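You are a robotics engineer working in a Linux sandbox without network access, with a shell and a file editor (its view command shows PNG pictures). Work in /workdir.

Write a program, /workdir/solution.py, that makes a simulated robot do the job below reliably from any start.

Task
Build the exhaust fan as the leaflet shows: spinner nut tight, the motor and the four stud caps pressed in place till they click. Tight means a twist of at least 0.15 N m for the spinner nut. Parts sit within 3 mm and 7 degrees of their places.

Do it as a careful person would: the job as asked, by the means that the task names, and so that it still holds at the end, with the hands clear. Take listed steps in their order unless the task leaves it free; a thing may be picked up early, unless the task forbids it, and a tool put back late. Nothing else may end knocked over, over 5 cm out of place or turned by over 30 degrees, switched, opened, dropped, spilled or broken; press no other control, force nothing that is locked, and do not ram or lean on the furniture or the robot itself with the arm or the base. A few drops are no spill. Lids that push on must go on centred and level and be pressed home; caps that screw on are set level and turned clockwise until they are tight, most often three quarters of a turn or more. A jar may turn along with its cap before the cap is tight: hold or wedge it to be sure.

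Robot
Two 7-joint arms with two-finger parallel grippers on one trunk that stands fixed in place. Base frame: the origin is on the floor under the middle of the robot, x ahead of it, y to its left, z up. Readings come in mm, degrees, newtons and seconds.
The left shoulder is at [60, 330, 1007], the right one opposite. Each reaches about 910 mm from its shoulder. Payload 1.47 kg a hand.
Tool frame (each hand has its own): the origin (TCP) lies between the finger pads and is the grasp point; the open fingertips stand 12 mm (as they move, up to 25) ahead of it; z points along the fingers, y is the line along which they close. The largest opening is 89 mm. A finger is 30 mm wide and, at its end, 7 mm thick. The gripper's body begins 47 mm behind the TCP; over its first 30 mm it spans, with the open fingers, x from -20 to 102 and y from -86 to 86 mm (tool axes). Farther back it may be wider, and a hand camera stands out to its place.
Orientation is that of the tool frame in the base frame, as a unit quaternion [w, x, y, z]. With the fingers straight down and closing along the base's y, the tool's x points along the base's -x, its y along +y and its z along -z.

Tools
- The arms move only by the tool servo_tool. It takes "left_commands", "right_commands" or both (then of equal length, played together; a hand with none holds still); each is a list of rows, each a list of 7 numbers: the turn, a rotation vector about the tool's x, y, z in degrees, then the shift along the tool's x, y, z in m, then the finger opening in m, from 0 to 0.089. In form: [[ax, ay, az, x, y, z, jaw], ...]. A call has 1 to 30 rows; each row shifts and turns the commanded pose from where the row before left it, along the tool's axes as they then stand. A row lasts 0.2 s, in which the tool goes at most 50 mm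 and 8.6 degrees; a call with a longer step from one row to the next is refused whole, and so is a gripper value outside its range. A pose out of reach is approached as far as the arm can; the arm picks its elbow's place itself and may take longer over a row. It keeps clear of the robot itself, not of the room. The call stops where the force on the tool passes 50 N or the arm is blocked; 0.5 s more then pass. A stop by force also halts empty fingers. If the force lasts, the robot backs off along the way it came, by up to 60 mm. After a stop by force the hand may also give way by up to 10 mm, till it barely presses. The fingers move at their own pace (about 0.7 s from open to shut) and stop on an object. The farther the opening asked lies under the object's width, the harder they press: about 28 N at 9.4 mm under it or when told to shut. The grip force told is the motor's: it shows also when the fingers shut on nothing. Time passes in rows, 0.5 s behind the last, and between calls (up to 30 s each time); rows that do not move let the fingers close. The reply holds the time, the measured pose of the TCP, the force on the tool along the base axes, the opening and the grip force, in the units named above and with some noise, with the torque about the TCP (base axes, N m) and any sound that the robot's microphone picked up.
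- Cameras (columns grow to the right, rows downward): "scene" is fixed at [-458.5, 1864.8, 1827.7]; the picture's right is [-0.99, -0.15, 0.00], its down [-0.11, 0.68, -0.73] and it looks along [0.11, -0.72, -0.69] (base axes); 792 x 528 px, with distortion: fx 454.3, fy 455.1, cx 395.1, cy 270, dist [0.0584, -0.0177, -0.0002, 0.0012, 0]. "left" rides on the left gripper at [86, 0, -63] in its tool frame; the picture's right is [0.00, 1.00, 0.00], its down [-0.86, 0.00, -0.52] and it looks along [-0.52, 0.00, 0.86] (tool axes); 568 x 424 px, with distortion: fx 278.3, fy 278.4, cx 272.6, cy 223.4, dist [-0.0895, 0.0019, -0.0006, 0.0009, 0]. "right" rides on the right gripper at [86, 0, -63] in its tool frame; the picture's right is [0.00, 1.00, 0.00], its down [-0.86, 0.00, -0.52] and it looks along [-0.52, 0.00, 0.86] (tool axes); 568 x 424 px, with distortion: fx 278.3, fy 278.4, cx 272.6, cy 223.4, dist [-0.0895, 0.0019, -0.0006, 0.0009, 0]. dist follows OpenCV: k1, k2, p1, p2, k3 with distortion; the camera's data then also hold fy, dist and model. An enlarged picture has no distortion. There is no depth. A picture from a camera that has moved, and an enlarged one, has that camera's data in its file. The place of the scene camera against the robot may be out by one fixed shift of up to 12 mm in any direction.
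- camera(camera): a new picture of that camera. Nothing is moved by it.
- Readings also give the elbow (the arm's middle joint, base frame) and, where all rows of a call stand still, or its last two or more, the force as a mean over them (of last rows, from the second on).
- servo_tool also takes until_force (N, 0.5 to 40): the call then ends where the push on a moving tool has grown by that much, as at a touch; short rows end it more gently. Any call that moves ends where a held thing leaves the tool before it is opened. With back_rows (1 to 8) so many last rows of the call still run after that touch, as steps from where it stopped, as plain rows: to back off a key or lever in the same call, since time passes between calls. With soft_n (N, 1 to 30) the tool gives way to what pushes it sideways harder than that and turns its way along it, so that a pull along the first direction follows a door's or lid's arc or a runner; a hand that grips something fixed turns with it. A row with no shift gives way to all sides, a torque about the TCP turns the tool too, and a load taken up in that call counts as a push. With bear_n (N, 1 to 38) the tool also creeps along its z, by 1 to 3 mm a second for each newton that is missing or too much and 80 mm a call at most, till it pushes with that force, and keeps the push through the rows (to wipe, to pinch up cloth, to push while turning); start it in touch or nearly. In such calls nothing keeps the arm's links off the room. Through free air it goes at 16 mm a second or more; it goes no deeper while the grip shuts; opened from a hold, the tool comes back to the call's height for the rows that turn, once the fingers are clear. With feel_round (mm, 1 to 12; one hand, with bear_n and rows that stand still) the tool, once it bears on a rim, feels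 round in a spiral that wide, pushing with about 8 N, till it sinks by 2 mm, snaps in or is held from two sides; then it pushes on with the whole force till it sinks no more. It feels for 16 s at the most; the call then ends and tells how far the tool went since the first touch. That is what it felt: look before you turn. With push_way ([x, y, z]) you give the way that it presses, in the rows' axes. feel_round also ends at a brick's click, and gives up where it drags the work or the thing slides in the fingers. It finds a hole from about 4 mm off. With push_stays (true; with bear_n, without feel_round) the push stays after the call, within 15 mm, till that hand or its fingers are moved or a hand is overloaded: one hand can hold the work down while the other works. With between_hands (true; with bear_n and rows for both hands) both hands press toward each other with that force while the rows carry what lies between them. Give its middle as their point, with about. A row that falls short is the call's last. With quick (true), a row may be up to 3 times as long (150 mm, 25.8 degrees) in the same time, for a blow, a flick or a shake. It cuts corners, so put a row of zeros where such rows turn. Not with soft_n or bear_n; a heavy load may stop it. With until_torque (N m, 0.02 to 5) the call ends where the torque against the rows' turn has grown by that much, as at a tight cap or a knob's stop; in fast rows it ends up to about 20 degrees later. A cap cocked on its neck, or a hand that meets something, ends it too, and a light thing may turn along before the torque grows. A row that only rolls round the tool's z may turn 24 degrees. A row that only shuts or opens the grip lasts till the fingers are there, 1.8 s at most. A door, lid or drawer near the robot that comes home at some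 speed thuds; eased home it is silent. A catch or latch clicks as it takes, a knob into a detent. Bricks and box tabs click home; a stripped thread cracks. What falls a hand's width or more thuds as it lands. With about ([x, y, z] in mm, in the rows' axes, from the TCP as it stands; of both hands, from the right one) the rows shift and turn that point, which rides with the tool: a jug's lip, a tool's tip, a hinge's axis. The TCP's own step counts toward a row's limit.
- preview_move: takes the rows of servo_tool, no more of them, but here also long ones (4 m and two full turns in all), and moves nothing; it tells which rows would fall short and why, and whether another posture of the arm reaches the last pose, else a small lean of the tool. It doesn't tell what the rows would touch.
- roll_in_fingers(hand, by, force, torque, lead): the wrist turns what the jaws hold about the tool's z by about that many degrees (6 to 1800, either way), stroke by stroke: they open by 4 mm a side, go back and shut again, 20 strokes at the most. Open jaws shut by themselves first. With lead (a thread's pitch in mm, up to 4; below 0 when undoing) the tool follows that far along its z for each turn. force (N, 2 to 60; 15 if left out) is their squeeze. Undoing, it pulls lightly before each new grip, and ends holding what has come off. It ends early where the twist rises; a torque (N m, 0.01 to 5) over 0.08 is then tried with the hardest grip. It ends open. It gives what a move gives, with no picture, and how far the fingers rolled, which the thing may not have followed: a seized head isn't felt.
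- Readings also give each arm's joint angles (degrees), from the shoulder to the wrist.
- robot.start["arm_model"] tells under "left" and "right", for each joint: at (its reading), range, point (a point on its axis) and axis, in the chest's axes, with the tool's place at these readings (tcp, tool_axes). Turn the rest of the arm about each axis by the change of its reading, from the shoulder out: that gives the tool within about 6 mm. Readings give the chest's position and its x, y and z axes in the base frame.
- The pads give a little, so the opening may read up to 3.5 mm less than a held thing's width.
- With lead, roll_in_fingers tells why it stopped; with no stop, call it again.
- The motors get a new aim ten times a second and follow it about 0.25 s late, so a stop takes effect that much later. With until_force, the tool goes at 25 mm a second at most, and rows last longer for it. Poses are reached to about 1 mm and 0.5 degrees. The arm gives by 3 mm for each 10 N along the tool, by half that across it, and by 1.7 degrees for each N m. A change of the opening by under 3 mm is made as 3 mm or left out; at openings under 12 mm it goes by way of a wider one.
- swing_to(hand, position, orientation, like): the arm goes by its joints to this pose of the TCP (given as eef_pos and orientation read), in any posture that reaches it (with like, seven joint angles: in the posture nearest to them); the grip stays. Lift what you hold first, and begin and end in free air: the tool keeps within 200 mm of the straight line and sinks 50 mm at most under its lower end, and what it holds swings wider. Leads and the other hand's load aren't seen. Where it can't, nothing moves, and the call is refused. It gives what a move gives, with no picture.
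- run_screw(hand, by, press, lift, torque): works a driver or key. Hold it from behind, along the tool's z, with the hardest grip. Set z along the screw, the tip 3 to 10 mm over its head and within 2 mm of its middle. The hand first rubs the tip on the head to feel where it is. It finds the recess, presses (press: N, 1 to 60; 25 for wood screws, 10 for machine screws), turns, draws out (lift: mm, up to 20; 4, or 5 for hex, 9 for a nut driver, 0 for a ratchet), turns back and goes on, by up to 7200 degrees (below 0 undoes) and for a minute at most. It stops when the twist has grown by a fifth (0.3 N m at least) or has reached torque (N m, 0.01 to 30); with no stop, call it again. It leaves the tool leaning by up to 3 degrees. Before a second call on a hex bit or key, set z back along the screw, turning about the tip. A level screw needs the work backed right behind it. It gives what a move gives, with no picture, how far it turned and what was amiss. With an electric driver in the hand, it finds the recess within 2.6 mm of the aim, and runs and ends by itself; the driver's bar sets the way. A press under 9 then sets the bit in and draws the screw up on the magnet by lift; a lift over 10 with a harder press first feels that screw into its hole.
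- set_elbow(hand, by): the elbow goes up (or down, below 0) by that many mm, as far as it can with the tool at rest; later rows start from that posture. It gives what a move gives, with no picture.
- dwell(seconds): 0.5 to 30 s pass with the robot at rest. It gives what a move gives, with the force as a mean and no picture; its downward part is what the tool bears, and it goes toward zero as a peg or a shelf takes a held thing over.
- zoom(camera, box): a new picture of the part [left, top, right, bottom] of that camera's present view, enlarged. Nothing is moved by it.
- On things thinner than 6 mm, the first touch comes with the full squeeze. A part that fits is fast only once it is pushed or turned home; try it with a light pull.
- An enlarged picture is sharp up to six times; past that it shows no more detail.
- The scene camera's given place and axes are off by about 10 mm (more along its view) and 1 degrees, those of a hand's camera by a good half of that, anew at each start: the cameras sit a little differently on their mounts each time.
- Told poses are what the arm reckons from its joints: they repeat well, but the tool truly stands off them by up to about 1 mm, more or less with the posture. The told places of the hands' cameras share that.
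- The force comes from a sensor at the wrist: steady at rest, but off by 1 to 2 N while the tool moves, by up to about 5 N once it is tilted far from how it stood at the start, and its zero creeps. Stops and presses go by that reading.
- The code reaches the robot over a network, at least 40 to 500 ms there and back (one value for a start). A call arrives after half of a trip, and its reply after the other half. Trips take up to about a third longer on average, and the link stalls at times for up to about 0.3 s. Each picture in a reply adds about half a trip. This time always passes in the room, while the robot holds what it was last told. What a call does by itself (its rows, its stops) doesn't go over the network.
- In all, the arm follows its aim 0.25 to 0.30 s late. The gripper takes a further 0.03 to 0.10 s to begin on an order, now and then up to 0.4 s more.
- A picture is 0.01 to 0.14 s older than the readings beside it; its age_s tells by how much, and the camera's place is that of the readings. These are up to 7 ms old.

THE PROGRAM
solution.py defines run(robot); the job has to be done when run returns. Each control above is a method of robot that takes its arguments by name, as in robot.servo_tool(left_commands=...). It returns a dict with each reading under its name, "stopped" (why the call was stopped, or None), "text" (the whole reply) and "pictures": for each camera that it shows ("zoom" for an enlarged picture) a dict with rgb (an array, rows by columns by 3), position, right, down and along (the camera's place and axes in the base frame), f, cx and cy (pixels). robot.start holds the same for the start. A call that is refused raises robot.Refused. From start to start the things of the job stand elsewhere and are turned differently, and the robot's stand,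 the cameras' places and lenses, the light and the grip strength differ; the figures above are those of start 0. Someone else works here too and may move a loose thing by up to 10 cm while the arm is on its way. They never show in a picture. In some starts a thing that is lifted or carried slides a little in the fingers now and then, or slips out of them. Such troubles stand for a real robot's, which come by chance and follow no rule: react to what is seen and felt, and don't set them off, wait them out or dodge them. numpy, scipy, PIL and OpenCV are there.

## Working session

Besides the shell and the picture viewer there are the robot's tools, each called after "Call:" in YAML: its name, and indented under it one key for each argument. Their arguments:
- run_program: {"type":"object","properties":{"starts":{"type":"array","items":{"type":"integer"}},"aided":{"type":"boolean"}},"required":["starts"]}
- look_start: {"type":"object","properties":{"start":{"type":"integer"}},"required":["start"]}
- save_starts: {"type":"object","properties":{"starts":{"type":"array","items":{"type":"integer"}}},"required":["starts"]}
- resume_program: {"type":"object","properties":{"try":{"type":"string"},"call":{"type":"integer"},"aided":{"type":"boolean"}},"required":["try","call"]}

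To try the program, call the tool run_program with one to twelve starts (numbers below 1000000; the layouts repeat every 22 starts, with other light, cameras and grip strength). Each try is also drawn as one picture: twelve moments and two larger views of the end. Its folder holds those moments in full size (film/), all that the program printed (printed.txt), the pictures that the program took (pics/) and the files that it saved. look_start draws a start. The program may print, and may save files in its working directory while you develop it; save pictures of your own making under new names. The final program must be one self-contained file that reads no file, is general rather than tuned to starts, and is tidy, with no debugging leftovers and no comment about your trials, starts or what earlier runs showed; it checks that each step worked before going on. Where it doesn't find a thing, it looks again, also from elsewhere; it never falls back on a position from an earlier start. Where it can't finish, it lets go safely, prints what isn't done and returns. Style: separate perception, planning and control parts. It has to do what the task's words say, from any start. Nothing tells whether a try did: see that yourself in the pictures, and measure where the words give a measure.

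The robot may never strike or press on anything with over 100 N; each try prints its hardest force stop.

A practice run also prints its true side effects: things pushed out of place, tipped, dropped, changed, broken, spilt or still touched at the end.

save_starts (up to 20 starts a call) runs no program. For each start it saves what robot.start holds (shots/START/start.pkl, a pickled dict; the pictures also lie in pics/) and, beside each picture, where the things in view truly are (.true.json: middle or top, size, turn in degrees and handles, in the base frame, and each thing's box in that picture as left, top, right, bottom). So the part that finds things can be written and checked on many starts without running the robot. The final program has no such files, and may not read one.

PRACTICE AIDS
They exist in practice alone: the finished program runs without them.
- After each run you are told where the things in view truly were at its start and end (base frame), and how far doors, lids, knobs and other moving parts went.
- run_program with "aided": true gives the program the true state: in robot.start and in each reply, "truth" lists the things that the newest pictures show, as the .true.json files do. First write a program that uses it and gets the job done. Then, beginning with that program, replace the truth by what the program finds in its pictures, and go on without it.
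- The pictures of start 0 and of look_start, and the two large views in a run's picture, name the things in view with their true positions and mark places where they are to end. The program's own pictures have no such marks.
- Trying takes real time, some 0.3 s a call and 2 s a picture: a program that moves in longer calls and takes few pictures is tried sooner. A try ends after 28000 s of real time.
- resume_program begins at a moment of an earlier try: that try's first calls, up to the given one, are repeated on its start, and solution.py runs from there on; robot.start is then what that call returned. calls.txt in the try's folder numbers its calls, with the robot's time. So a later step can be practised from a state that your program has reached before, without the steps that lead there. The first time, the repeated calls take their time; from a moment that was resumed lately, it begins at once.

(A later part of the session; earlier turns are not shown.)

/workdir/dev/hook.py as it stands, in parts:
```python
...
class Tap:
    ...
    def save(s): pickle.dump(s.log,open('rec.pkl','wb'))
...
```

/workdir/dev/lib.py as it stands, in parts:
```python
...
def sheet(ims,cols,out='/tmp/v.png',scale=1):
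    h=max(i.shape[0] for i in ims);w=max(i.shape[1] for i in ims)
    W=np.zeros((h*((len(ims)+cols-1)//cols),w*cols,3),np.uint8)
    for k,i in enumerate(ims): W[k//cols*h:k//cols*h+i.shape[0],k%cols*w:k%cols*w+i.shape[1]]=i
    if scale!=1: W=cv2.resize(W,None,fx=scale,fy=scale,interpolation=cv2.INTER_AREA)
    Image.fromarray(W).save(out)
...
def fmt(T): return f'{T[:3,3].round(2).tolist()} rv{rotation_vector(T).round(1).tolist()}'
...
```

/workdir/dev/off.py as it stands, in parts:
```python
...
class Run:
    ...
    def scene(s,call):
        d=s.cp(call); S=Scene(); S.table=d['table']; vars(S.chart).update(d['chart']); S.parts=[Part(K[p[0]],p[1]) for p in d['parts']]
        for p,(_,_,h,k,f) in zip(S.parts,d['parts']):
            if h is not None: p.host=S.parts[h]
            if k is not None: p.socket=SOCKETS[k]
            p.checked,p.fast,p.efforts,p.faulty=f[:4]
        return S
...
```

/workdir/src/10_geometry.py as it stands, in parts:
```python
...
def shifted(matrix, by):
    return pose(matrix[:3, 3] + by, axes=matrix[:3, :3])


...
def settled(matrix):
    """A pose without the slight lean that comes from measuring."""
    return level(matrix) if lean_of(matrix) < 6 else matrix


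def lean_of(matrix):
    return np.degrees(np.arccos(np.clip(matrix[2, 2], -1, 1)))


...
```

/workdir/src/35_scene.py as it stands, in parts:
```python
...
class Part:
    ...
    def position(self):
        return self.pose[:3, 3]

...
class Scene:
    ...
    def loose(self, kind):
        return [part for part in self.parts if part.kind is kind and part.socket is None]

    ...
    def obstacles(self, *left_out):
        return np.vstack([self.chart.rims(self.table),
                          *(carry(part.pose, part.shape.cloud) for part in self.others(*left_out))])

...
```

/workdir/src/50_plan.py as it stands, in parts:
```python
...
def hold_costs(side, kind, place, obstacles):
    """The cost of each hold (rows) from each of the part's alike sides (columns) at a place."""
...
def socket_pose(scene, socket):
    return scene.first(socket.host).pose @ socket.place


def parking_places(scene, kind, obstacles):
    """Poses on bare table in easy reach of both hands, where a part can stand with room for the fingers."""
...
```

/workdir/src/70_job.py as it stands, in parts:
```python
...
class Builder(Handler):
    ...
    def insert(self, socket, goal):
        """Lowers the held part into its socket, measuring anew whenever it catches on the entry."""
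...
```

Call:
run_program:
  starts: [0,4,5,6,7,8,9,10]

```text
start 0: the program ran to its end; ended at 915 s after 584 calls; force stops 0; side effects: none; picture: runs/026_start0/film.png
truly, at the start (base frame, mm): exhaust fan frame middle [702.0, 104.0, 762.0], turned -87.0 degrees; blade hub middle [772.0, -217.0, 755.0], turned -99.0 degrees; orange fan vane middle [598.0, -91.0, 753.0], turned -99.0 degrees; orange fan vane middle [582.0, -190.0, 753.0], turned -99.0 degrees; orange fan vane middle [659.0, -101.0, 753.0], turned -99.0 degrees; orange fan vane middle [643.0, -200.0, 753.0], turned -99.0 degrees; orange fan vane middle [720.0, -111.0, 753.0], turned -99.0 degrees; wire guard middle [723.0, 374.0, 776.0], turned -90.0 degrees; square motor middle [789.0, -112.0, 772.0], turned -99.0 degrees; spinner nut middle [705.0, -206.0, 753.0], turned -99.0 degrees; stud cap middle [591.0, 449.0, 751.0], turned -90.0 degrees; stud cap middle [591.0, 399.0, 751.0], turned -90.0 degrees; stud cap middle [591.0, 349.0, 751.0], turned -90.0 degrees; stud cap middle [591.0, 299.0, 751.0], turned -90.0 degrees; vane tray middle [689.0, -155.0, 747.0], turned -99.0 degrees; guard tray middle [691.0, 374.0, 746.0], turned -90.0 degrees
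truly, at the end (base frame, mm): exhaust fan frame middle [702.0, 104.0, 762.0], turned -87.0 degrees; blade hub middle [702.0, 104.0, 780.0], turned -88.0 degrees; orange fan vane middle [704.0, 61.0, 781.0], turned -88.0 degrees; orange fan vane middle [744.0, 92.0, 781.0], turned -16.0 degrees; orange fan vane middle [727.0, 140.0, 781.0], turned 56.0 degrees; orange fan vane middle [675.0, 139.0, 781.0], turned 128.0 degrees; orange fan vane middle [661.0, 90.0, 781.0], turned -160.0 degrees; wire guard middle [723.0, 374.0, 776.0], turned -90.0 degrees; square motor middle [702.0, 104.0, 772.0], turned -87.0 degrees; spinner nut middle [705.0, -206.0, 753.0], turned -99.0 degrees; stud cap middle [591.0, 449.0, 751.0], turned -90.0 degrees; stud cap middle [591.0, 399.0, 751.0], turned -90.0 degrees; stud cap middle [591.0, 349.0, 751.0], turned -90.0 degrees; stud cap middle [591.0, 299.0, 751.0], turned -90.0 degrees; guard tray middle [691.0, 374.0, 746.0], turned -90.0 degrees; vane tray middle [689.0, -155.0, 747.0], turned -99.0 degrees
Looking again: no way to take the spinner nut.
Looking again: no way to take the spinner nut.
Looking again: no way to take the spinner nut.
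Looking again: no way to take the spinner nut.
Looking again: no way to take the spinner nut.
Not done: vane 1, vane 2, vane 3, vane 4, vane 5, spinner nut, guard, stud cap 1, stud cap 2, stud cap 3, stud cap 4.

start 4: the program ran to its end; ended at 856 s after 542 calls; force stops 0; side effects: none; picture: runs/026_start4/film.png
truly, at the start (base frame, mm): exhaust fan frame middle [722.0, 183.0, 762.0], turned -90.0 degrees; blade hub middle [793.0, -141.0, 755.0], turned -83.0 degrees; orange fan vane middle [591.0, -67.0, 753.0], turned -83.0 degrees; orange fan vane middle [603.0, -166.0, 753.0], turned -83.0 degrees; orange fan vane middle [653.0, -60.0, 753.0], turned -83.0 degrees; orange fan vane middle [664.0, -159.0, 753.0], turned -83.0 degrees; orange fan vane middle [715.0, -53.0, 753.0], turned -83.0 degrees; wire guard middle [747.0, 428.0, 776.0], turned -88.0 degrees; square motor middle [781.0, -36.0, 772.0], turned -83.0 degrees; spinner nut middle [725.0, -149.0, 753.0], turned -83.0 degrees; stud cap middle [612.0, 497.0, 751.0], turned -88.0 degrees; stud cap middle [614.0, 447.0, 751.0], turned -88.0 degrees; stud cap middle [616.0, 397.0, 751.0], turned -88.0 degrees; stud cap middle [618.0, 347.0, 751.0], turned -88.0 degrees
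truly, at the end (base frame, mm): exhaust fan frame middle [721.0, 183.0, 762.0], turned -90.0 degrees; blade hub middle [721.0, 183.0, 780.0], turned -92.0 degrees; orange fan vane middle [720.0, 140.0, 782.0], turned -92.0 degrees; orange fan vane middle [748.0, 217.0, 782.0], turned 52.0 degrees; orange fan vane middle [762.0, 168.0, 782.0], turned -20.0 degrees; orange fan vane middle [680.0, 171.0, 782.0], turned -164.0 degrees; orange fan vane middle [697.0, 219.0, 782.0], turned 124.0 degrees; wire guard middle [722.0, 183.0, 798.0], turned -90.0 degrees; square motor middle [721.0, 183.0, 772.0], turned -90.0 degrees; spinner nut middle [721.0, 183.0, 800.0], turned -88.0 degrees; stud cap middle [645.0, 106.0, 776.0], turned -74.0 degrees; stud cap middle [644.0, 260.0, 776.0], turned -138.0 degrees; stud cap middle [798.0, 261.0, 776.0], turned -71.0 degrees; stud cap middle [799.0, 107.0, 776.0], turned -148.0 degrees; guard tray middle [715.0, 426.0, 746.0], turned -88.0 degrees; vane tray middle [694.0, -104.0, 747.0], turned -83.0 degrees
The fan is built.

start 5: the program ran to its end; ended at 1102 s after 618 calls; force stops 0; side effects: none; picture: runs/026_start5/film.png
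truly, at the start (base frame, mm): exhaust fan frame middle [713.0, 62.0, 762.0], turned -94.0 degrees; blade hub middle [790.0, -261.0, 755.0], turned -96.0 degrees; orange fan vane middle [611.0, -144.0, 753.0], turned -96.0 degrees; orange fan vane middle [600.0, -243.0, 753.0], turned -96.0 degrees; orange fan vane middle [672.0, -151.0, 753.0], turned -96.0 degrees; orange fan vane middle [661.0, -250.0, 753.0], turned -96.0 degrees; orange fan vane middle [734.0, -157.0, 753.0], turned -96.0 degrees; wire guard middle [729.0, 328.0, 776.0], turned -99.0 degrees; square motor middle [802.0, -155.0, 772.0], turned -96.0 degrees; spinner nut middle [723.0, -253.0, 753.0], turned -96.0 degrees; stud cap middle [611.0, 423.0, 751.0], turned -99.0 degrees; stud cap middle [603.0, 374.0, 751.0], turned -99.0 degrees; stud cap middle [595.0, 325.0, 751.0], turned -99.0 degrees; stud cap middle [587.0, 275.0, 751.0], turned -99.0 degrees
truly, at the end (base frame, mm): exhaust fan frame middle [686.0, 71.0, 762.0], turned -95.0 degrees; blade hub middle [687.0, 71.0, 780.0], turned -97.0 degrees; orange fan vane middle [681.0, 28.0, 782.0], turned -97.0 degrees; orange fan vane middle [716.0, 102.0, 782.0], turned 47.0 degrees; orange fan vane middle [725.0, 52.0, 782.0], turned -25.0 degrees; orange fan vane middle [644.0, 62.0, 782.0], turned -169.0 degrees; orange fan vane middle [666.0, 108.0, 782.0], turned 119.0 degrees; wire guard middle [687.0, 71.0, 798.0], turned -95.0 degrees; square motor middle [686.0, 71.0, 772.0], turned -95.0 degrees; spinner nut middle [686.0, 71.0, 800.0], turned -93.0 degrees; stud cap middle [603.0, 1.0, 776.0], turned -82.0 degrees; stud cap middle [616.0, 154.0, 776.0], turned -135.0 degrees; stud cap middle [770.0, 141.0, 776.0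], turned -80.0 degrees; stud cap middle [757.0, -12.0, 776.0], turned -156.0 degrees; guard tray middle [698.0, 333.0, 746.0], turned -99.0 degrees; vane tray middle [704.0, -203.0, 747.0], turned -96.0 degrees
The fan is built.

start 6: the program ran to its end; ended at 1111 s after 649 calls; force stops 0; side effects: none; picture: runs/026_start6/film.png
truly, at the start (base frame, mm): exhaust fan frame middle [745.0, 182.0, 762.0], turned -94.0 degrees; blade hub middle [791.0, -157.0, 755.0], turned -94.0 degrees; orange fan vane middle [607.0, -47.0, 753.0], turned -94.0 degrees; orange fan vane middle [600.0, -147.0, 753.0], turned -94.0 degrees; orange fan vane middle [669.0, -52.0, 753.0], turned -94.0 degrees; orange fan vane middle [662.0, -151.0, 753.0], turned -94.0 degrees; orange fan vane middle [731.0, -56.0, 753.0], turned -94.0 degrees; wire guard middle [729.0, 428.0, 776.0], turned -92.0 degrees; square motor middle [799.0, -52.0, 772.0], turned -94.0 degrees; spinner nut middle [724.0, -152.0, 753.0], turned -94.0 degrees; stud cap middle [600.0, 507.0, 751.0], turned -92.0 degrees; stud cap middle [598.0, 457.0, 751.0], turned -92.0 degrees; stud cap middle [597.0, 407.0, 751.0], turned -92.0 degrees; stud cap middle [595.0, 357.0, 751.0], turned -92.0 degrees; guard tray middle [697.0, 429.0, 746.0], turned -92.0 degrees
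truly, at the end (base frame, mm): exhaust fan frame middle [725.0, 187.0, 762.0], turned -94.0 degrees; blade hub middle [725.0, 187.0, 780.0], turned -93.0 degrees; orange fan vane middle [723.0, 144.0, 782.0], turned -93.0 degrees; orange fan vane middle [765.0, 171.0, 782.0], turned -21.0 degrees; orange fan vane middle [752.0, 220.0, 782.0], turned 51.0 degrees; orange fan vane middle [701.0, 223.0, 782.0], turned 123.0 degrees; orange fan vane middle [683.0, 175.0, 782.0], turned -165.0 degrees; wire guard middle [725.0, 187.0, 798.0], turned -94.0 degrees; square motor middle [725.0, 187.0, 772.0], turned -94.0 degrees; spinner nut middle [725.0, 187.0, 800.0], turned -89.0 degrees; stud cap middle [642.0, 116.0, 776.0], turned -91.0 degrees; stud cap middle [654.0, 269.0, 776.0], turned -153.0 degrees; stud cap middle [807.0, 258.0, 776.0], turned -59.0 degrees; stud cap middle [796.0, 104.0, 776.0], turned -126.0 degrees; guard tray middle [697.0, 429.0, 746.0], turned -92.0 degrees; vane tray middle [703.0, -103.0, 747.0], turned -94.0 degrees
Looking again: the guard is not seen where it should be.
The fan is built.

start 7: the program ran to its end; ended at 1413 s after 892 calls; force stops 0; side effects: none; picture: runs/026_start7/film.png
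truly, at the start (base frame, mm): exhaust fan frame middle [719.0, 60.0, 762.0], turned -89.0 degrees; blade hub middle [804.0, -251.0, 755.0], turned -95.0 degrees; orange fan vane middle [621.0, -138.0, 753.0], turned -95.0 degrees; orange fan vane middle [613.0, -238.0, 753.0], turned -95.0 degrees; orange fan vane middle [683.0, -144.0, 753.0], turned -95.0 degrees; orange fan vane middle [674.0, -243.0, 753.0], turned -95.0 degrees; orange fan vane middle [745.0, -149.0, 753.0], turned -95.0 degrees; wire guard middle [736.0, 343.0, 776.0], turned -83.0 degrees; square motor middle [813.0, -145.0, 772.0], turned -95.0 degrees; spinner nut middle [736.0, -245.0, 753.0], turned -95.0 degrees; stud cap middle [596.0, 402.0, 751.0], turned -83.0 degrees; stud cap middle [602.0, 353.0, 751.0], turned -83.0 degrees; stud cap middle [608.0, 303.0, 751.0], turned -83.0 degrees; stud cap middle [614.0, 253.0, 751.0], turned -83.0 degrees; guard tray middle [704.0, 339.0, 746.0], turned -83.0 degrees
truly, at the end (base frame, mm): exhaust fan frame middle [689.0, 72.0, 762.0], turned -89.0 degrees; blade hub middle [689.0, 72.0, 780.0], turned -90.0 degrees; orange fan vane middle [690.0, 29.0, 782.0], turned -90.0 degrees; orange fan vane middle [715.0, 107.0, 782.0], turned 54.0 degrees; orange fan vane middle [730.0, 59.0, 782.0], turned -18.0 degrees; orange fan vane middle [664.0, 107.0, 782.0], turned 126.0 degrees; orange fan vane middle [649.0, 59.0, 782.0], turned -162.0 degrees; wire guard middle [690.0, 73.0, 798.0], turned -89.0 degrees; square motor middle [689.0, 72.0, 772.0], turned -89.0 degrees; spinner nut middle [689.0, 72.0, 800.0], turned -71.0 degrees; stud cap middle [768.0, -3.0, 776.0], turned -149.0 degrees; stud cap middle [765.0, 151.0, 776.0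], turned -49.0 degrees; stud cap middle [611.0, 148.0, 776.0], turned -103.0 degrees; stud cap middle [614.0, -6.0, 776.0], turned -37.0 degrees; guard tray middle [704.0, 339.0, 746.0], turned -83.0 degrees; vane tray middle [715.0, -197.0, 747.0], turned -95.0 degrees
Looking again: no way to take the vane.
Looking again: no way to take the vane.
Looking again: no way to take the vane.
The fan is built.

start 8: the program ran to its end; ended at 311 s after 302 calls; force stops 0; side effects: none; picture: runs/026_start8/film.png
truly, at the start (base frame, mm): exhaust fan frame middle [710.0, 152.0, 762.0], turned -87.0 degrees; blade hub middle [808.0, -148.0, 755.0], turned -93.0 degrees; orange fan vane middle [621.0, -41.0, 753.0], turned -93.0 degrees; orange fan vane middle [616.0, -141.0, 753.0], turned -93.0 degrees; orange fan vane middle [683.0, -45.0, 753.0], turned -93.0 degrees; orange fan vane middle [678.0, -145.0, 753.0], turned -93.0 degrees; orange fan vane middle [745.0, -48.0, 753.0], turned -93.0 degrees; wire guard middle [746.0, 437.0, 776.0], turned -85.0 degrees; square motor middle [813.0, -42.0, 772.0], turned -93.0 degrees; spinner nut middle [740.0, -145.0, 753.0], turned -93.0 degrees; stud cap middle [608.0, 499.0, 751.0], turned -85.0 degrees; stud cap middle [613.0, 449.0, 751.0], turned -85.0 degrees; stud cap middle [617.0, 399.0, 751.0], turned -85.0 degrees; stud cap middle [622.0, 349.0, 751.0], turned -85.0 degrees; vane tray middle [718.0, -95.0, 747.0], turned -93.0 degrees
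truly, at the end (base frame, mm): exhaust fan frame middle [710.0, 152.0, 762.0], turned -87.0 degrees; blade hub middle [808.0, -148.0, 755.0], turned -93.0 degrees; orange fan vane middle [621.0, -41.0, 753.0], turned -93.0 degrees; orange fan vane middle [616.0, -141.0, 753.0], turned -93.0 degrees; orange fan vane middle [683.0, -45.0, 753.0], turned -93.0 degrees; orange fan vane middle [678.0, -145.0, 753.0], turned -93.0 degrees; orange fan vane middle [745.0, -48.0, 753.0], turned -93.0 degrees; wire guard middle [746.0, 437.0, 776.0], turned -85.0 degrees; square motor middle [813.0, -42.0, 772.0], turned -93.0 degrees; spinner nut middle [740.0, -145.0, 753.0], turned -93.0 degrees; stud cap middle [608.0, 499.0, 751.0], turned -85.0 degrees; stud cap middle [613.0, 449.0, 751.0], turned -85.0 degrees; stud cap middle [617.0, 399.0, 751.0], turned -85.0 degrees; stud cap middle [622.0, 349.0, 751.0], turned -85.0 degrees; guard tray middle [715.0, 434.0, 746.0], turned -85.0 degrees; vane tray middle [718.0, -95.0, 747.0], turned -93.0 degrees
Looking again: no way to take the motor.
Looking again: no way to take the motor.
Looking again: no way to take the motor.
Looking again: no way to take the motor.
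Looking again: no way to take the motor.
Not done: motor, hub, vane 1, vane 2, vane 3, vane 4, vane 5, spinner nut, guard, stud cap 1, stud cap 2, stud cap 3, stud cap 4.

start 9: the program ran to its end; ended at 861 s after 655 calls; force stops 0; side effects: none; picture: runs/026_start9/film.png
truly, at the start (base frame, mm): exhaust fan frame middle [730.0, 132.0, 762.0], turned -88.0 degrees; blade hub middle [782.0, -193.0, 755.0], turned -90.0 degrees; orange fan vane middle [590.0, -96.0, 753.0], turned -90.0 degrees; orange fan vane middle [590.0, -196.0, 753.0], turned -90.0 degrees; orange fan vane middle [652.0, -96.0, 753.0], turned -90.0 degrees; orange fan vane middle [652.0, -196.0, 753.0], turned -90.0 degrees; orange fan vane middle [714.0, -96.0, 753.0], turned -90.0 degrees; wire guard middle [742.0, 381.0, 776.0], turned -86.0 degrees; square motor middle [782.0, -87.0, 772.0], turned -90.0 degrees; spinner nut middle [714.0, -193.0, 753.0], turned -90.0 degrees; stud cap middle [605.0, 446.0, 751.0], turned -86.0 degrees; stud cap middle [609.0, 396.0, 751.0], turned -86.0 degrees; stud cap middle [612.0, 346.0, 751.0], turned -86.0 degrees; stud cap middle [616.0, 296.0, 751.0], turned -86.0 degrees; guard tray middle [710.0, 378.0, 746.0], turned -86.0 degrees; vane tray middle [690.0, -145.0, 747.0], turned -90.0 degrees
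truly, at the end (base frame, mm): exhaust fan frame middle [710.0, 135.0, 762.0], turned -89.0 degrees; blade hub middle [709.0, 135.0, 780.0], turned -90.0 degrees; orange fan vane middle [710.0, 92.0, 781.0], turned -90.0 degrees; orange fan vane middle [735.0, 170.0, 781.0], turned 54.0 degrees; orange fan vane middle [751.0, 122.0, 781.0], turned -18.0 degrees; orange fan vane middle [668.0, 121.0, 781.0], turned -162.0 degrees; orange fan vane middle [684.0, 170.0, 781.0], turned 126.0 degrees; wire guard middle [742.0, 381.0, 776.0], turned -86.0 degrees; square motor middle [710.0, 135.0, 772.0], turned -89.0 degrees; spinner nut middle [713.0, -194.0, 753.0], turned -90.0 degrees; stud cap middle [605.0, 446.0, 751.0], turned -86.0 degrees; stud cap middle [609.0, 396.0, 751.0], turned -86.0 degrees; stud cap middle [612.0, 346.0, 751.0], turned -86.0 degrees; stud cap middle [616.0, 296.0, 751.0], turned -86.0 degrees; guard tray middle [710.0, 378.0, 746.0], turned -86.0 degrees; vane tray middle [689.0, -146.0, 747.0], turned -90.0 degrees
Looking again: the fingers don't get down beside the hub.
Looking again: no way to take the spinner nut.
Looking again: no way to take the spinner nut.
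Looking again: no way to take the spinner nut.
Looking again: no way to take the spinner nut.
Looking again: no way to take the spinner nut.
Not done: vane 1, vane 2, vane 3, vane 4, vane 5, spinner nut, guard, stud cap 1, stud cap 2, stud cap 3, stud cap 4.

start 10: the program ran to its end; ended at 1131 s after 821 calls; force stops 0; side effects: none; picture: runs/026_start10/film.png
truly, at the start (base frame, mm): exhaust fan frame middle [746.0, 90.0, 762.0], turned -91.0 degrees; blade hub middle [774.0, -278.0, 755.0], turned -106.0 degrees; orange fan vane middle [616.0, -132.0, 753.0], turned -106.0 degrees; orange fan vane middle [589.0, -229.0, 753.0], turned -106.0 degrees; orange fan vane middle [676.0, -149.0, 753.0], turned -106.0 degrees; orange fan vane middle [648.0, -245.0, 753.0], turned -106.0 degrees; orange fan vane middle [735.0, -166.0, 753.0], turned -106.0 degrees; wire guard middle [738.0, 331.0, 776.0], turned -93.0 degrees; square motor middle [803.0, -176.0, 772.0], turned -106.0 degrees; spinner nut middle [709.0, -259.0, 753.0], turned -106.0 degrees; stud cap middle [609.0, 412.0, 751.0], turned -93.0 degrees; stud cap middle [607.0, 362.0, 751.0], turned -93.0 degrees; stud cap middle [605.0, 312.0, 751.0], turned -93.0 degrees; stud cap middle [602.0, 262.0, 751.0], turned -93.0 degrees; vane tray middle [699.0, -206.0, 747.0], turned -106.0 degrees
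truly, at the end (base frame, mm): exhaust fan frame middle [689.0, 63.0, 762.0], turned -91.0 degrees; blade hub middle [689.0, 62.0, 780.0], turned -95.0 degrees; orange fan vane middle [685.0, 19.0, 781.0], turned -95.0 degrees; orange fan vane middle [729.0, 45.0, 781.0], turned -23.0 degrees; orange fan vane middle [718.0, 95.0, 781.0], turned 49.0 degrees; orange fan vane middle [667.0, 100.0, 781.0], turned 121.0 degrees; orange fan vane middle [648.0, 51.0, 769.0], turned -167.0 degrees; wire guard middle [738.0, 331.0, 776.0], turned -93.0 degrees; square motor middle [689.0, 63.0, 772.0], turned -91.0 degrees; spinner nut middle [708.0, -259.0, 753.0], turned -106.0 degrees; stud cap middle [609.0, 412.0, 751.0], turned -93.0 degrees; stud cap middle [607.0, 362.0, 751.0], turned -93.0 degrees; stud cap middle [605.0, 312.0, 751.0], turned -93.0 degrees; stud cap middle [602.0, 262.0, 751.0], turned -93.0 degrees; guard tray middle [706.0, 332.0, 746.0], turned -93.0 degrees; vane tray middle [698.0, -207.0, 747.0], turned -106.0 degrees
Looking again: the frame's ring is not in the fingers.
Looking again: the vane is not seen in its place.
Looking again: no loose vane is seen.
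Looking again: no loose vane is seen.
Looking again: no loose vane is seen.
Looking again: no loose vane is seen.
Not done: vane 1, vane 2, vane 3, vane 4, vane 5, spinner nut, guard, stud cap 1, stud cap 2, stud cap 3, stud cap 4.
```

```bash
cd /workdir; python dev/st.py 026 | cut -c1-420
```

```text
026_start0 
  | survey@17 
  | motor@52 R L MISS ok 1.4 [snap 25] 0.1 | hub@111 R L ok -0.6 
  | vane1@151 L ok 0.3 | vane2@175 R L ok 0.4 | vane3@217 R L ok 4.4 0.3 | vane4@269 R L ok 5.5 0.3 | vane5@323 R L ok 0.7 
  | nut@364 <<364 no way to take the spinner nut>> 
  | survey@369 
  | vane1@394 0.5 | vane2@400 0.4 | vane3@405 0.4 | vane4@410 0.5 | vane5@415 0.6 
  | nut@420 <<420 no way to take the spinner nut>> 
  | survey@423 
  | vane1@447 0.4 | vane2@453 0.4 | vane3@458 0.5 | vane4@463 0.4 | vane5@468 0.7 
  | nut@473 <<473 no way to take the spinner nut>> 
  | survey@476 
  | vane1@502 0.5 | vane2@508 0.4 | vane3@513 0.2 | vane4@518 0.4 | vane5@523 0.6 
  | nut@528 <<528 no way to take the spinner nut>> 
  | survey@531 
  | vane1@556 0.5 | vane2@562 0.4 | vane3@567 0.3 | vane4@572 0.4 | vane5@577 0.6 
  | nut@582 <<582 no way to take the spinner nut>>
   low:  0
026_start10 
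  | survey@17 
  | motor@51 <<57 the frame's ring is not in the fingers>> 
  | survey@60 
  | motor@94 R L ok 0.9 [snap 25] -0.2 | hub@143 R L MISS ok -0.7 
  | vane1@191 R L ok 4.1 0.3 | vane2@243 R L ok 0.2 | vane3@284 R L ok 2.7 0.1 | vane4@336 R L ok 4.0 0.0 | vane5@389 R L ok <<430 the vane is not seen in its place>> 
  | survey@434 missing ['vane'] trays 2 
  | vane1@509 0.3 | vane2@513 0.2 | vane3@518 0.1 | vane4@523 0.1 | vane5@528 <<528 no loose vane is seen>> 
  | survey@531 missing ['vane'] trays 2 
  | vane1@606 0.2 | vane2@610 0.3 | vane3@615 0.1 | vane4@620 0.1 | vane5@625 <<625 no loose vane is seen>> 
  | survey@628 missing ['vane'] trays 2 
  | vane1@703 0.3 | vane2@707 0.2 | vane3@712 0.1 | vane4@717 0.1 | vane5@722 <<722 no loose vane is seen>> 
  | survey@725 missing ['vane'] trays 2 
  | vane1@800 0.2 | vane2@804 0.2 | vane3@809 -0.0 | vane4@814 0.1 | vane5@819 <<819 no loose vane is seen>>
   low: fit_seat.vane@430:0.29 1
026_start4 
  | survey@18 
  | motor@51 R L ok 1.3 [snap 25] 0.3 | hub@101 R L ok -0.7 
  | vane1@142 L ok 0.4 | vane2@166 L ok 2.9 0.2 | vane3@201 L ok 4.4 0.2 | vane4@236 R L ok 0.3 | vane5@279 R L ok 0.4 
  | nut@319 R L ok 6.2 0.4 | guard@376 L ok -0.4 | cap1@398 L ok 0.9 [snap 25] 0.5 | cap2@434 L ok 1.7 [snap 25] -0.4 | cap3@470 L ok 1.0 [snap 25] -0.0 | cap4@506 L ok 1.3 [snap 25] -0.1
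   low: held.vane@290:0.58 held.cap@445:0.61 2
026_start5 
  | survey@17 
  | motor@51 R L ok 1.4 [snap 25] 0.0 | hub@117 R L ok -0.4 
  | vane1@156 L MISS ok 0.4 | vane2@190 R L MISS ok 4.6 0.4 | vane3@252 R L ok 5.3 0.3 | vane4@303 R L ok 5.2 0.2 | vane5@356 R L ok 0.4 
  | nut@397 R L ok 6.1 0.4 | guard@452 L ok -0.2 | cap1@474 L ok 0.6 [snap 25] -0.6 | cap2@509 L ok 1.2 [snap 25] -0.2 | cap3@545 L ok 1.1 [snap 25] -0.1 | cap4@581 L ok 0.8 [snap 25] -0.3
   low:  0
026_start6 
  | survey@17 
  | motor@55 R L ok 1.5 [snap 25] 0.3 | hub@121 R L ok 0.0 
  | vane1@161 L ok 3.4 0.4 | vane2@196 L ok 4.5 0.3 | vane3@231 L ok 0.0 | vane4@255 R L ok 3.5 0.3 | vane5@309 R L ok 0.5 
  | nut@353 0.4 0.4 R L MISS ok 6.1 0.4 | guard@438 L <<447 the guard is not seen where it should be>> 
  | survey@459 | guard@482 L ok -0.0 | cap1@506 L ok 1.0 [snap 25] -0.4 | cap2@541 L ok 0.6 [snap 25] -0.4 | cap3@577 L ok 1.1 [snap 25] -0.1 | cap4@612 L ok 1.2 [snap 25] 0.1
   low: held.hub@132:0.53 held.vane@266:0.47 held.guard@447:0.5 held.guard@451:0.51 4
026_start7 
  | survey@18 
  | motor@91 R L ok 1.2 [snap 25] 0.2 | hub@155 R L ok -0.7 
  | vane1@195 R L ok 2.6 0.3 | vane2@247 R L MISS ok 0.1 | vane3@297 R L ok 0.1 | vane4@337 R L ok 6.3 0.1 | vane5@389 <<389 no way to take the vane>> 
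  | survey@392 
  | vane1@462 0.4 | vane2@466 0.2 | vane3@471 0.1 | vane4@476 0.1 | vane5@481 <<481 no way to take the vane>> 
  | survey@484 
  | vane1@558 0.4 | vane2@562 0.2 | vane3@567 -0.0 | vane4@572 0.1 | vane5@577 <<577 no way to take the vane>> 
  | survey@580 
  | vane1@606 0.4 | vane2@612 0.2 | vane3@617 0.1 | vane4@622 0.1 | vane5@627 R L ok 0.4 
  | nut@670 R L ok 6.2 0.3 | guard@726 L ok -0.2 | cap1@748 L ok 0.6 [snap 25] -0.4 | cap2@784 L ok 1.0 [snap 25] -0.0 | cap3@820 L ok 1.7 [snap 25] 0.2 | cap4@856 L ok 1.1 [snap 25] 0.2
   low: identify.guard@86:0.57 identify.cap@398:0.58 identify.cap@398:0.61 identify.guard@457:0.58 identify.guard@553:0.6 held.cap@795:0.61 6
026_start8 
  | survey@17 missing ['guard'] trays 2 
  | motor@100 <<100 no way to take the motor>> 
  | survey@103 
  | motor@136 <<136 no way to take the motor>> 
  | survey@139 
  | motor@172 <<172 no way to take the motor>> 
  | survey@175 
  | motor@207 <<207 no way to take the motor>> 
  | survey@210 
  | motor@300 <<300 no way to take the motor>>
   low: identify.vane@23:0.61 identify.cap@23:0.56 identify.guard@109:0.57 identify.nut@161:0.61 identify.guard@181:0.56 identify.nut@196:0.59 identify.vane@216:0.61 identify.nut@241:0.61 8
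026_start9 
  | survey@17 
  | motor@56 R L ok 1.4 [snap 40] 0.2 | hub@123 R <<130 the fingers don't get down beside the hub>> 
  | survey@134 | hub@172 R L MISS ok -0.7 
  | vane1@220 L ok 3.6 0.3 | vane2@255 R L ok -0.1 | vane3@295 R L ok 0.0 | vane4@335 R L ok 0.0 | vane5@379 R L ok 0.4 
  | nut@419 <<419 no way to take the spinner nut>> 
  | survey@424 
  | vane1@450 0.4 | vane2@456 0.2 | vane3@461 0.1 | vane4@466 0.1 | vane5@471 0.4 
  | nut@476 <<476 no way to take the spinner nut>> 
  | survey@479 
  | vane1@508 0.4 | vane2@514 0.2 | vane3@519 0.1 | vane4@524 0.1 | vane5@529 0.4 
  | nut@534 <<534 no way to take the spinner nut>> 
  | survey@538 
  | vane1@568 0.3 | vane2@574 0.1 | vane3@579 0.0 | vane4@584 0.0 | vane5@589 0.4 
  | nut@594 <<594 no way to take the spinner nut>> 
  | survey@597 
  | vane1@627 0.3 | vane2@633 0.2 | vane3@638 0.2 | vane4@643 0.1 | vane5@648 0.4 
  | nut@653 <<653 no way to take the spinner nut>>
   low:  0
```

```bash
cd /workdir; cat > /tmp/a.py <<'E'
import sys; sys.path.insert(0,'/workdir/dev')
from off import *
ims=[]
for run,cp,k in (('026_start0',364,7),('026_start9',419,7),('026_start8',100,0),('026_start7',389,6)):
    R=Run(run); S=R.scene(cp); socket=SOCKETS[k]; kind=socket.kind
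    print(run,[(p.kind.name[-4:],p.position.round().tolist(),round(lean_of(p.pose))) for p in S.parts if not p.socket])
    for part in S.loose(kind):
        ob,start=S.obstacles(part),settled(part.pose); goal=socket_pose(S,socket)
        P=parking_places(S,kind,ob)
        print('  goal',fmt(goal),'leave',hold_costs('left',kind,shifted(goal,UP*socket.release),ob).min(axis=1)[:4],'takeL',hold_costs('left',kind,start,ob).min(),'takeR',hold_costs('right',kind,start,ob).min(),'park',P and P[0][:3,3],P and hold_costs('right',kind,P[0],ob).min(),P and hold_costs('left',kind,P[0],ob).min(axis=1)[:4])
    im=np.dstack([S.chart.bare*200,S.chart.bare*150,S.chart.blue*255]).astype(np.uint8)
    ob=S.obstacles(); ij=((ob[:,:2]-[360,-640])/4).round().astype(int); ij=ij[(ij>=0).all(1)&(ij<im.shape[:2]).all(1)]; im[ij[:,0],ij[:,1]]=255
    ims.append(cv2.resize(im[::-1,::-1],None,fx=2.4,fy=2.4,interpolation=cv2.INTER_NEAREST))
sheet(ims,2)
E
python /tmp/a.py
```

```text
026_start0 [('rame', [701.0, 106.0, 740.0], 0), ('uard', [722.0, 375.0, 743.0], 0), (' cap', [589.0, 300.0, 743.0], 0), (' cap', [590.0, 350.0, 743.0], 0), (' cap', [590.0, 450.0, 743.0], 0), (' cap', [590.0, 400.0, 743.0], 0), (' nut', [706.0, -206.0, 749.0], 179)]
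  goal [700.63, 105.52, 790.22] rv[0.0, 0.0, -87.4] leave [0. 0. 0. 0.] takeL inf takeR inf park [512.     0.   740.22] 0.003108317674227925 [0. 0. 0. 0.]
026_start9 [('rame', [710.0, 136.0, 740.0], 0), ('uard', [743.0, 381.0, 743.0], 0), (' cap', [605.0, 447.0, 744.0], 0), (' cap', [616.0, 297.0, 744.0], 0), (' cap', [613.0, 347.0, 744.0], 0), (' cap', [609.0, 397.0, 744.0], 0), (' nut', [714.0, -194.0, 749.0], 178)]
  goal [710.29, 136.5, 790.28] rv[0.0, 0.0, -89.2] leave [0. 0. 0. 0.] takeL inf takeR inf park [516.     0.   740.28] 0.0028697114799615055 [0. 0. 0. 0.]
026_start8 [('rame', [711.0, 153.0, 740.0], 0), ('vane', [735.0, 430.0, 743.0], 1), ('otor', [706.0, 182.0, 777.0], 91), (' cap', [814.0, 507.0, 751.0], 88), (' cap', [815.0, 382.0, 752.0], 89), (' cap', [668.0, 154.0, 752.0], 90), (' cap', [609.0, 500.0, 743.0], 1), ('vane', [748.0, -26.0, 744.0], 2), ('vane', [681.0, -123.0, 745.0], 2), ('vane', [619.0, -119.0, 745.0], 2), ('vane', [686.0, -22.0, 744.0], 2), (' nut', [810.0, -48.0, 765.0], 135), ('hub', [810.0, -149.0, 744.0], 0)]
  goal [711.12, 152.9, 743.96] rv[0.0, 0.0, -86.7] leave [inf inf inf inf] takeL inf takeR inf park [528.    -0.   739.96] 0.1023338883761951 [0.1  0.14 0.23 0.4 ]
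026_start7 [('rame', [688.0, 73.0, 740.0], 0), ('vane', [729.0, 306.0, 747.0], 21), (' cap', [669.0, 263.0, 750.0], 92), (' cap', [612.0, 254.0, 743.0], 0), (' cap', [606.0, 303.0, 744.0], 0), (' cap', [595.0, 403.0, 744.0], 0), (' nut', [736.0, -244.0, 743.0], 0), ('uard', [733.0, 342.0, 747.0], 1)]
  goal [668.65, 66.46, 773.19] rv[-0.0, -0.0, -162.2] leave [inf inf inf inf] takeL inf takeR inf park [554.6    0.   740.19] 0.09015747375658971 [inf inf inf inf]
```

View /tmp/v.png

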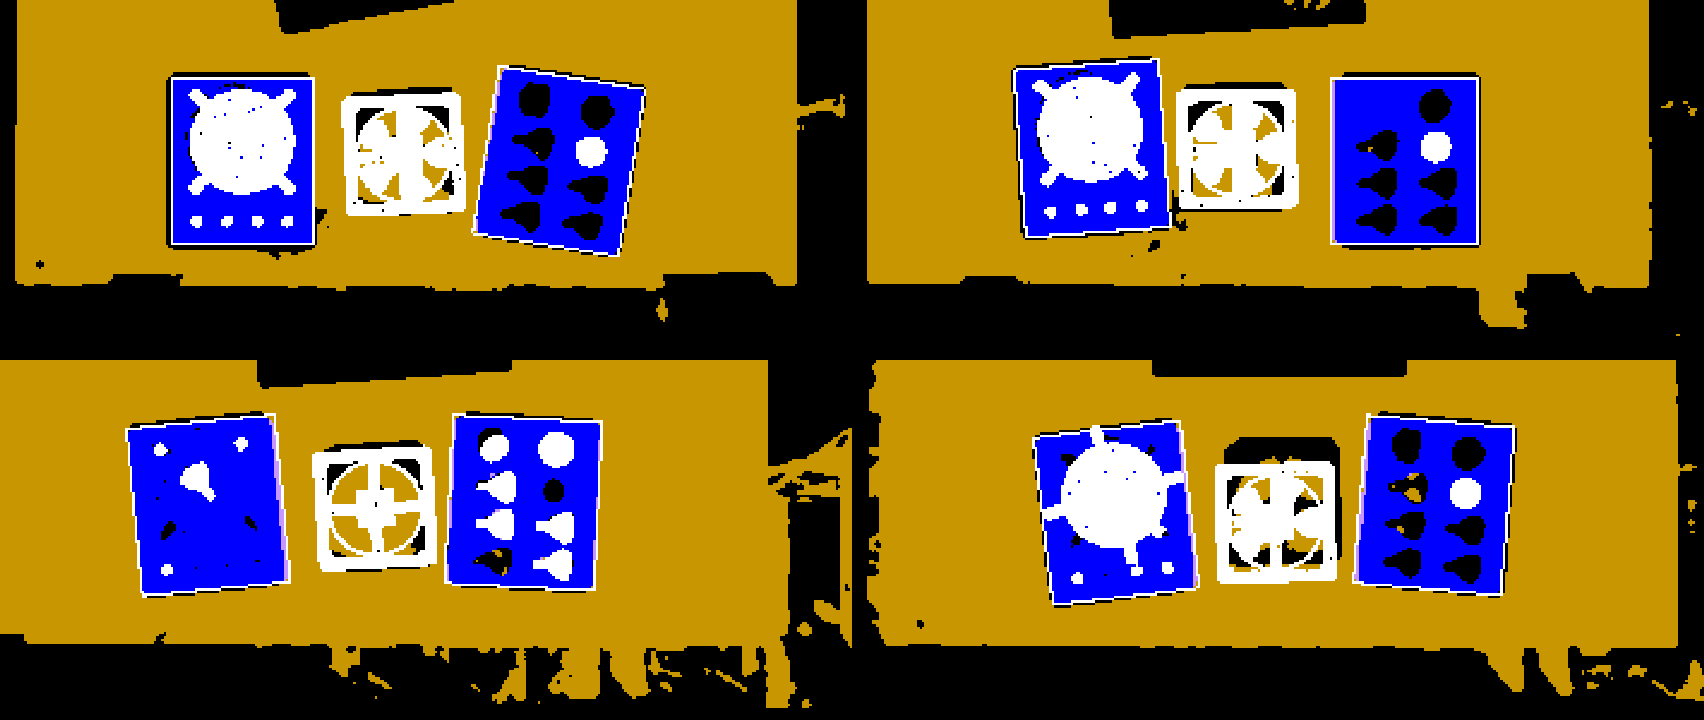

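```bash
cd /workdir; python - <<'E'
import glob
from PIL import Image
F=[f for f in sorted(glob.glob('runs/026_start8/o00[0-9]*identify*.jpg'))][:13]+[f for f in sorted(glob.glob('runs/026_start7/o00*identify*.jpg')) if 'vane' not in f or int(f.split('/')[-1][1:5])<35][:8]+sorted(glob.glob('runs/026_start0/o00*identify_nut*.jpg'))+sorted(glob.glob('runs/026_start9/o00*identify_nut*.jpg'))
w,h,cols=312,233,6; W=Image.new('RGB',(w*cols,h*((len(F)+cols-1)//cols)))
for k,f in enumerate(F): W.paste(Image.open(f).resize((w,h),Image.LANCZOS),(k%cols*w,k//cols*h))
W.save('/tmp/v.png')
E
grep "SEE identify" runs/026_start8/log.txt | head -24 | cut -c12-90
```

```text
identify vane 0.61 [734.76, 430.29, 743.42] yaw 37.2 lean 1.5 d [0.0, -0.0, -0.
identify motor 0.66 [705.65, 181.63, 777.3] yaw 2.5 lean 91.0 d [-0.0, -0.0, 0.
identify cap 0.79 [813.98, 506.77, 751.46] yaw -135.2 lean 88.3 d [-0.0, -0.0, 
identify cap 0.56 [814.84, 381.77, 752.24] yaw 34.7 lean 89.4 d [-0.0, -0.0, -0
identify nothing ['spinner nut', 'stud cap'] [675. 495. 750.]
identify nothing ['spinner nut', 'stud cap'] [707. 204. 750.]
identify cap 0.65 [667.87, 153.93, 752.01] yaw 93.3 lean 90.1 d [0.0, -0.0, 0.0
identify nothing ['stud cap'] [688. 366. 750.]
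identify cap 0.88 [608.78, 500.09, 743.37] yaw -87.2 lean 0.6 d [0.0, 0.0, -0.0
identify nothing ['hub', 'spinner nut'] [671. 490. 750.]
identify vane 0.95 [747.82, -25.63, 744.19] yaw -93.0 lean 1.9 d [-0.0, 0.0, 0.
identify vane 0.98 [680.78, -122.53, 744.87] yaw -93.1 lean 1.5 d [0.0, -0.0, 0
identify vane 0.91 [618.76, -119.28, 744.71] yaw -92.8 lean 2.1 d [-0.0, 0.0, 0
identify vane 0.99 [686.13, -22.49, 744.21] yaw -93.1 lean 1.6 d [0.0, 0.0, 0.0
identify nothing ['guard'] [626. -43. 750.]
identify nut 0.65 [810.36, -47.64, 764.64] yaw 134.4 lean 135.4 d [0.0, 0.0, 0.
identify hub 0.76 [809.53, -149.1, 744.02] yaw -93.0 lean 0.4 d [0.0, 0.0, 0.0,
identify nothing ['guard'] [626. -43. 750.]
identify nothing ['guard'] [623. -49. 750.]
identify nothing ['guard'] [623. -49. 750.]
identify nothing ['guard'] [623. -51. 750.]
identify nothing ['guard'] [630. -56. 750.]
identify nothing ['guard'] [ 757. -584.  750.]
identify nothing ['guard'] [763. 411. 750.]
```

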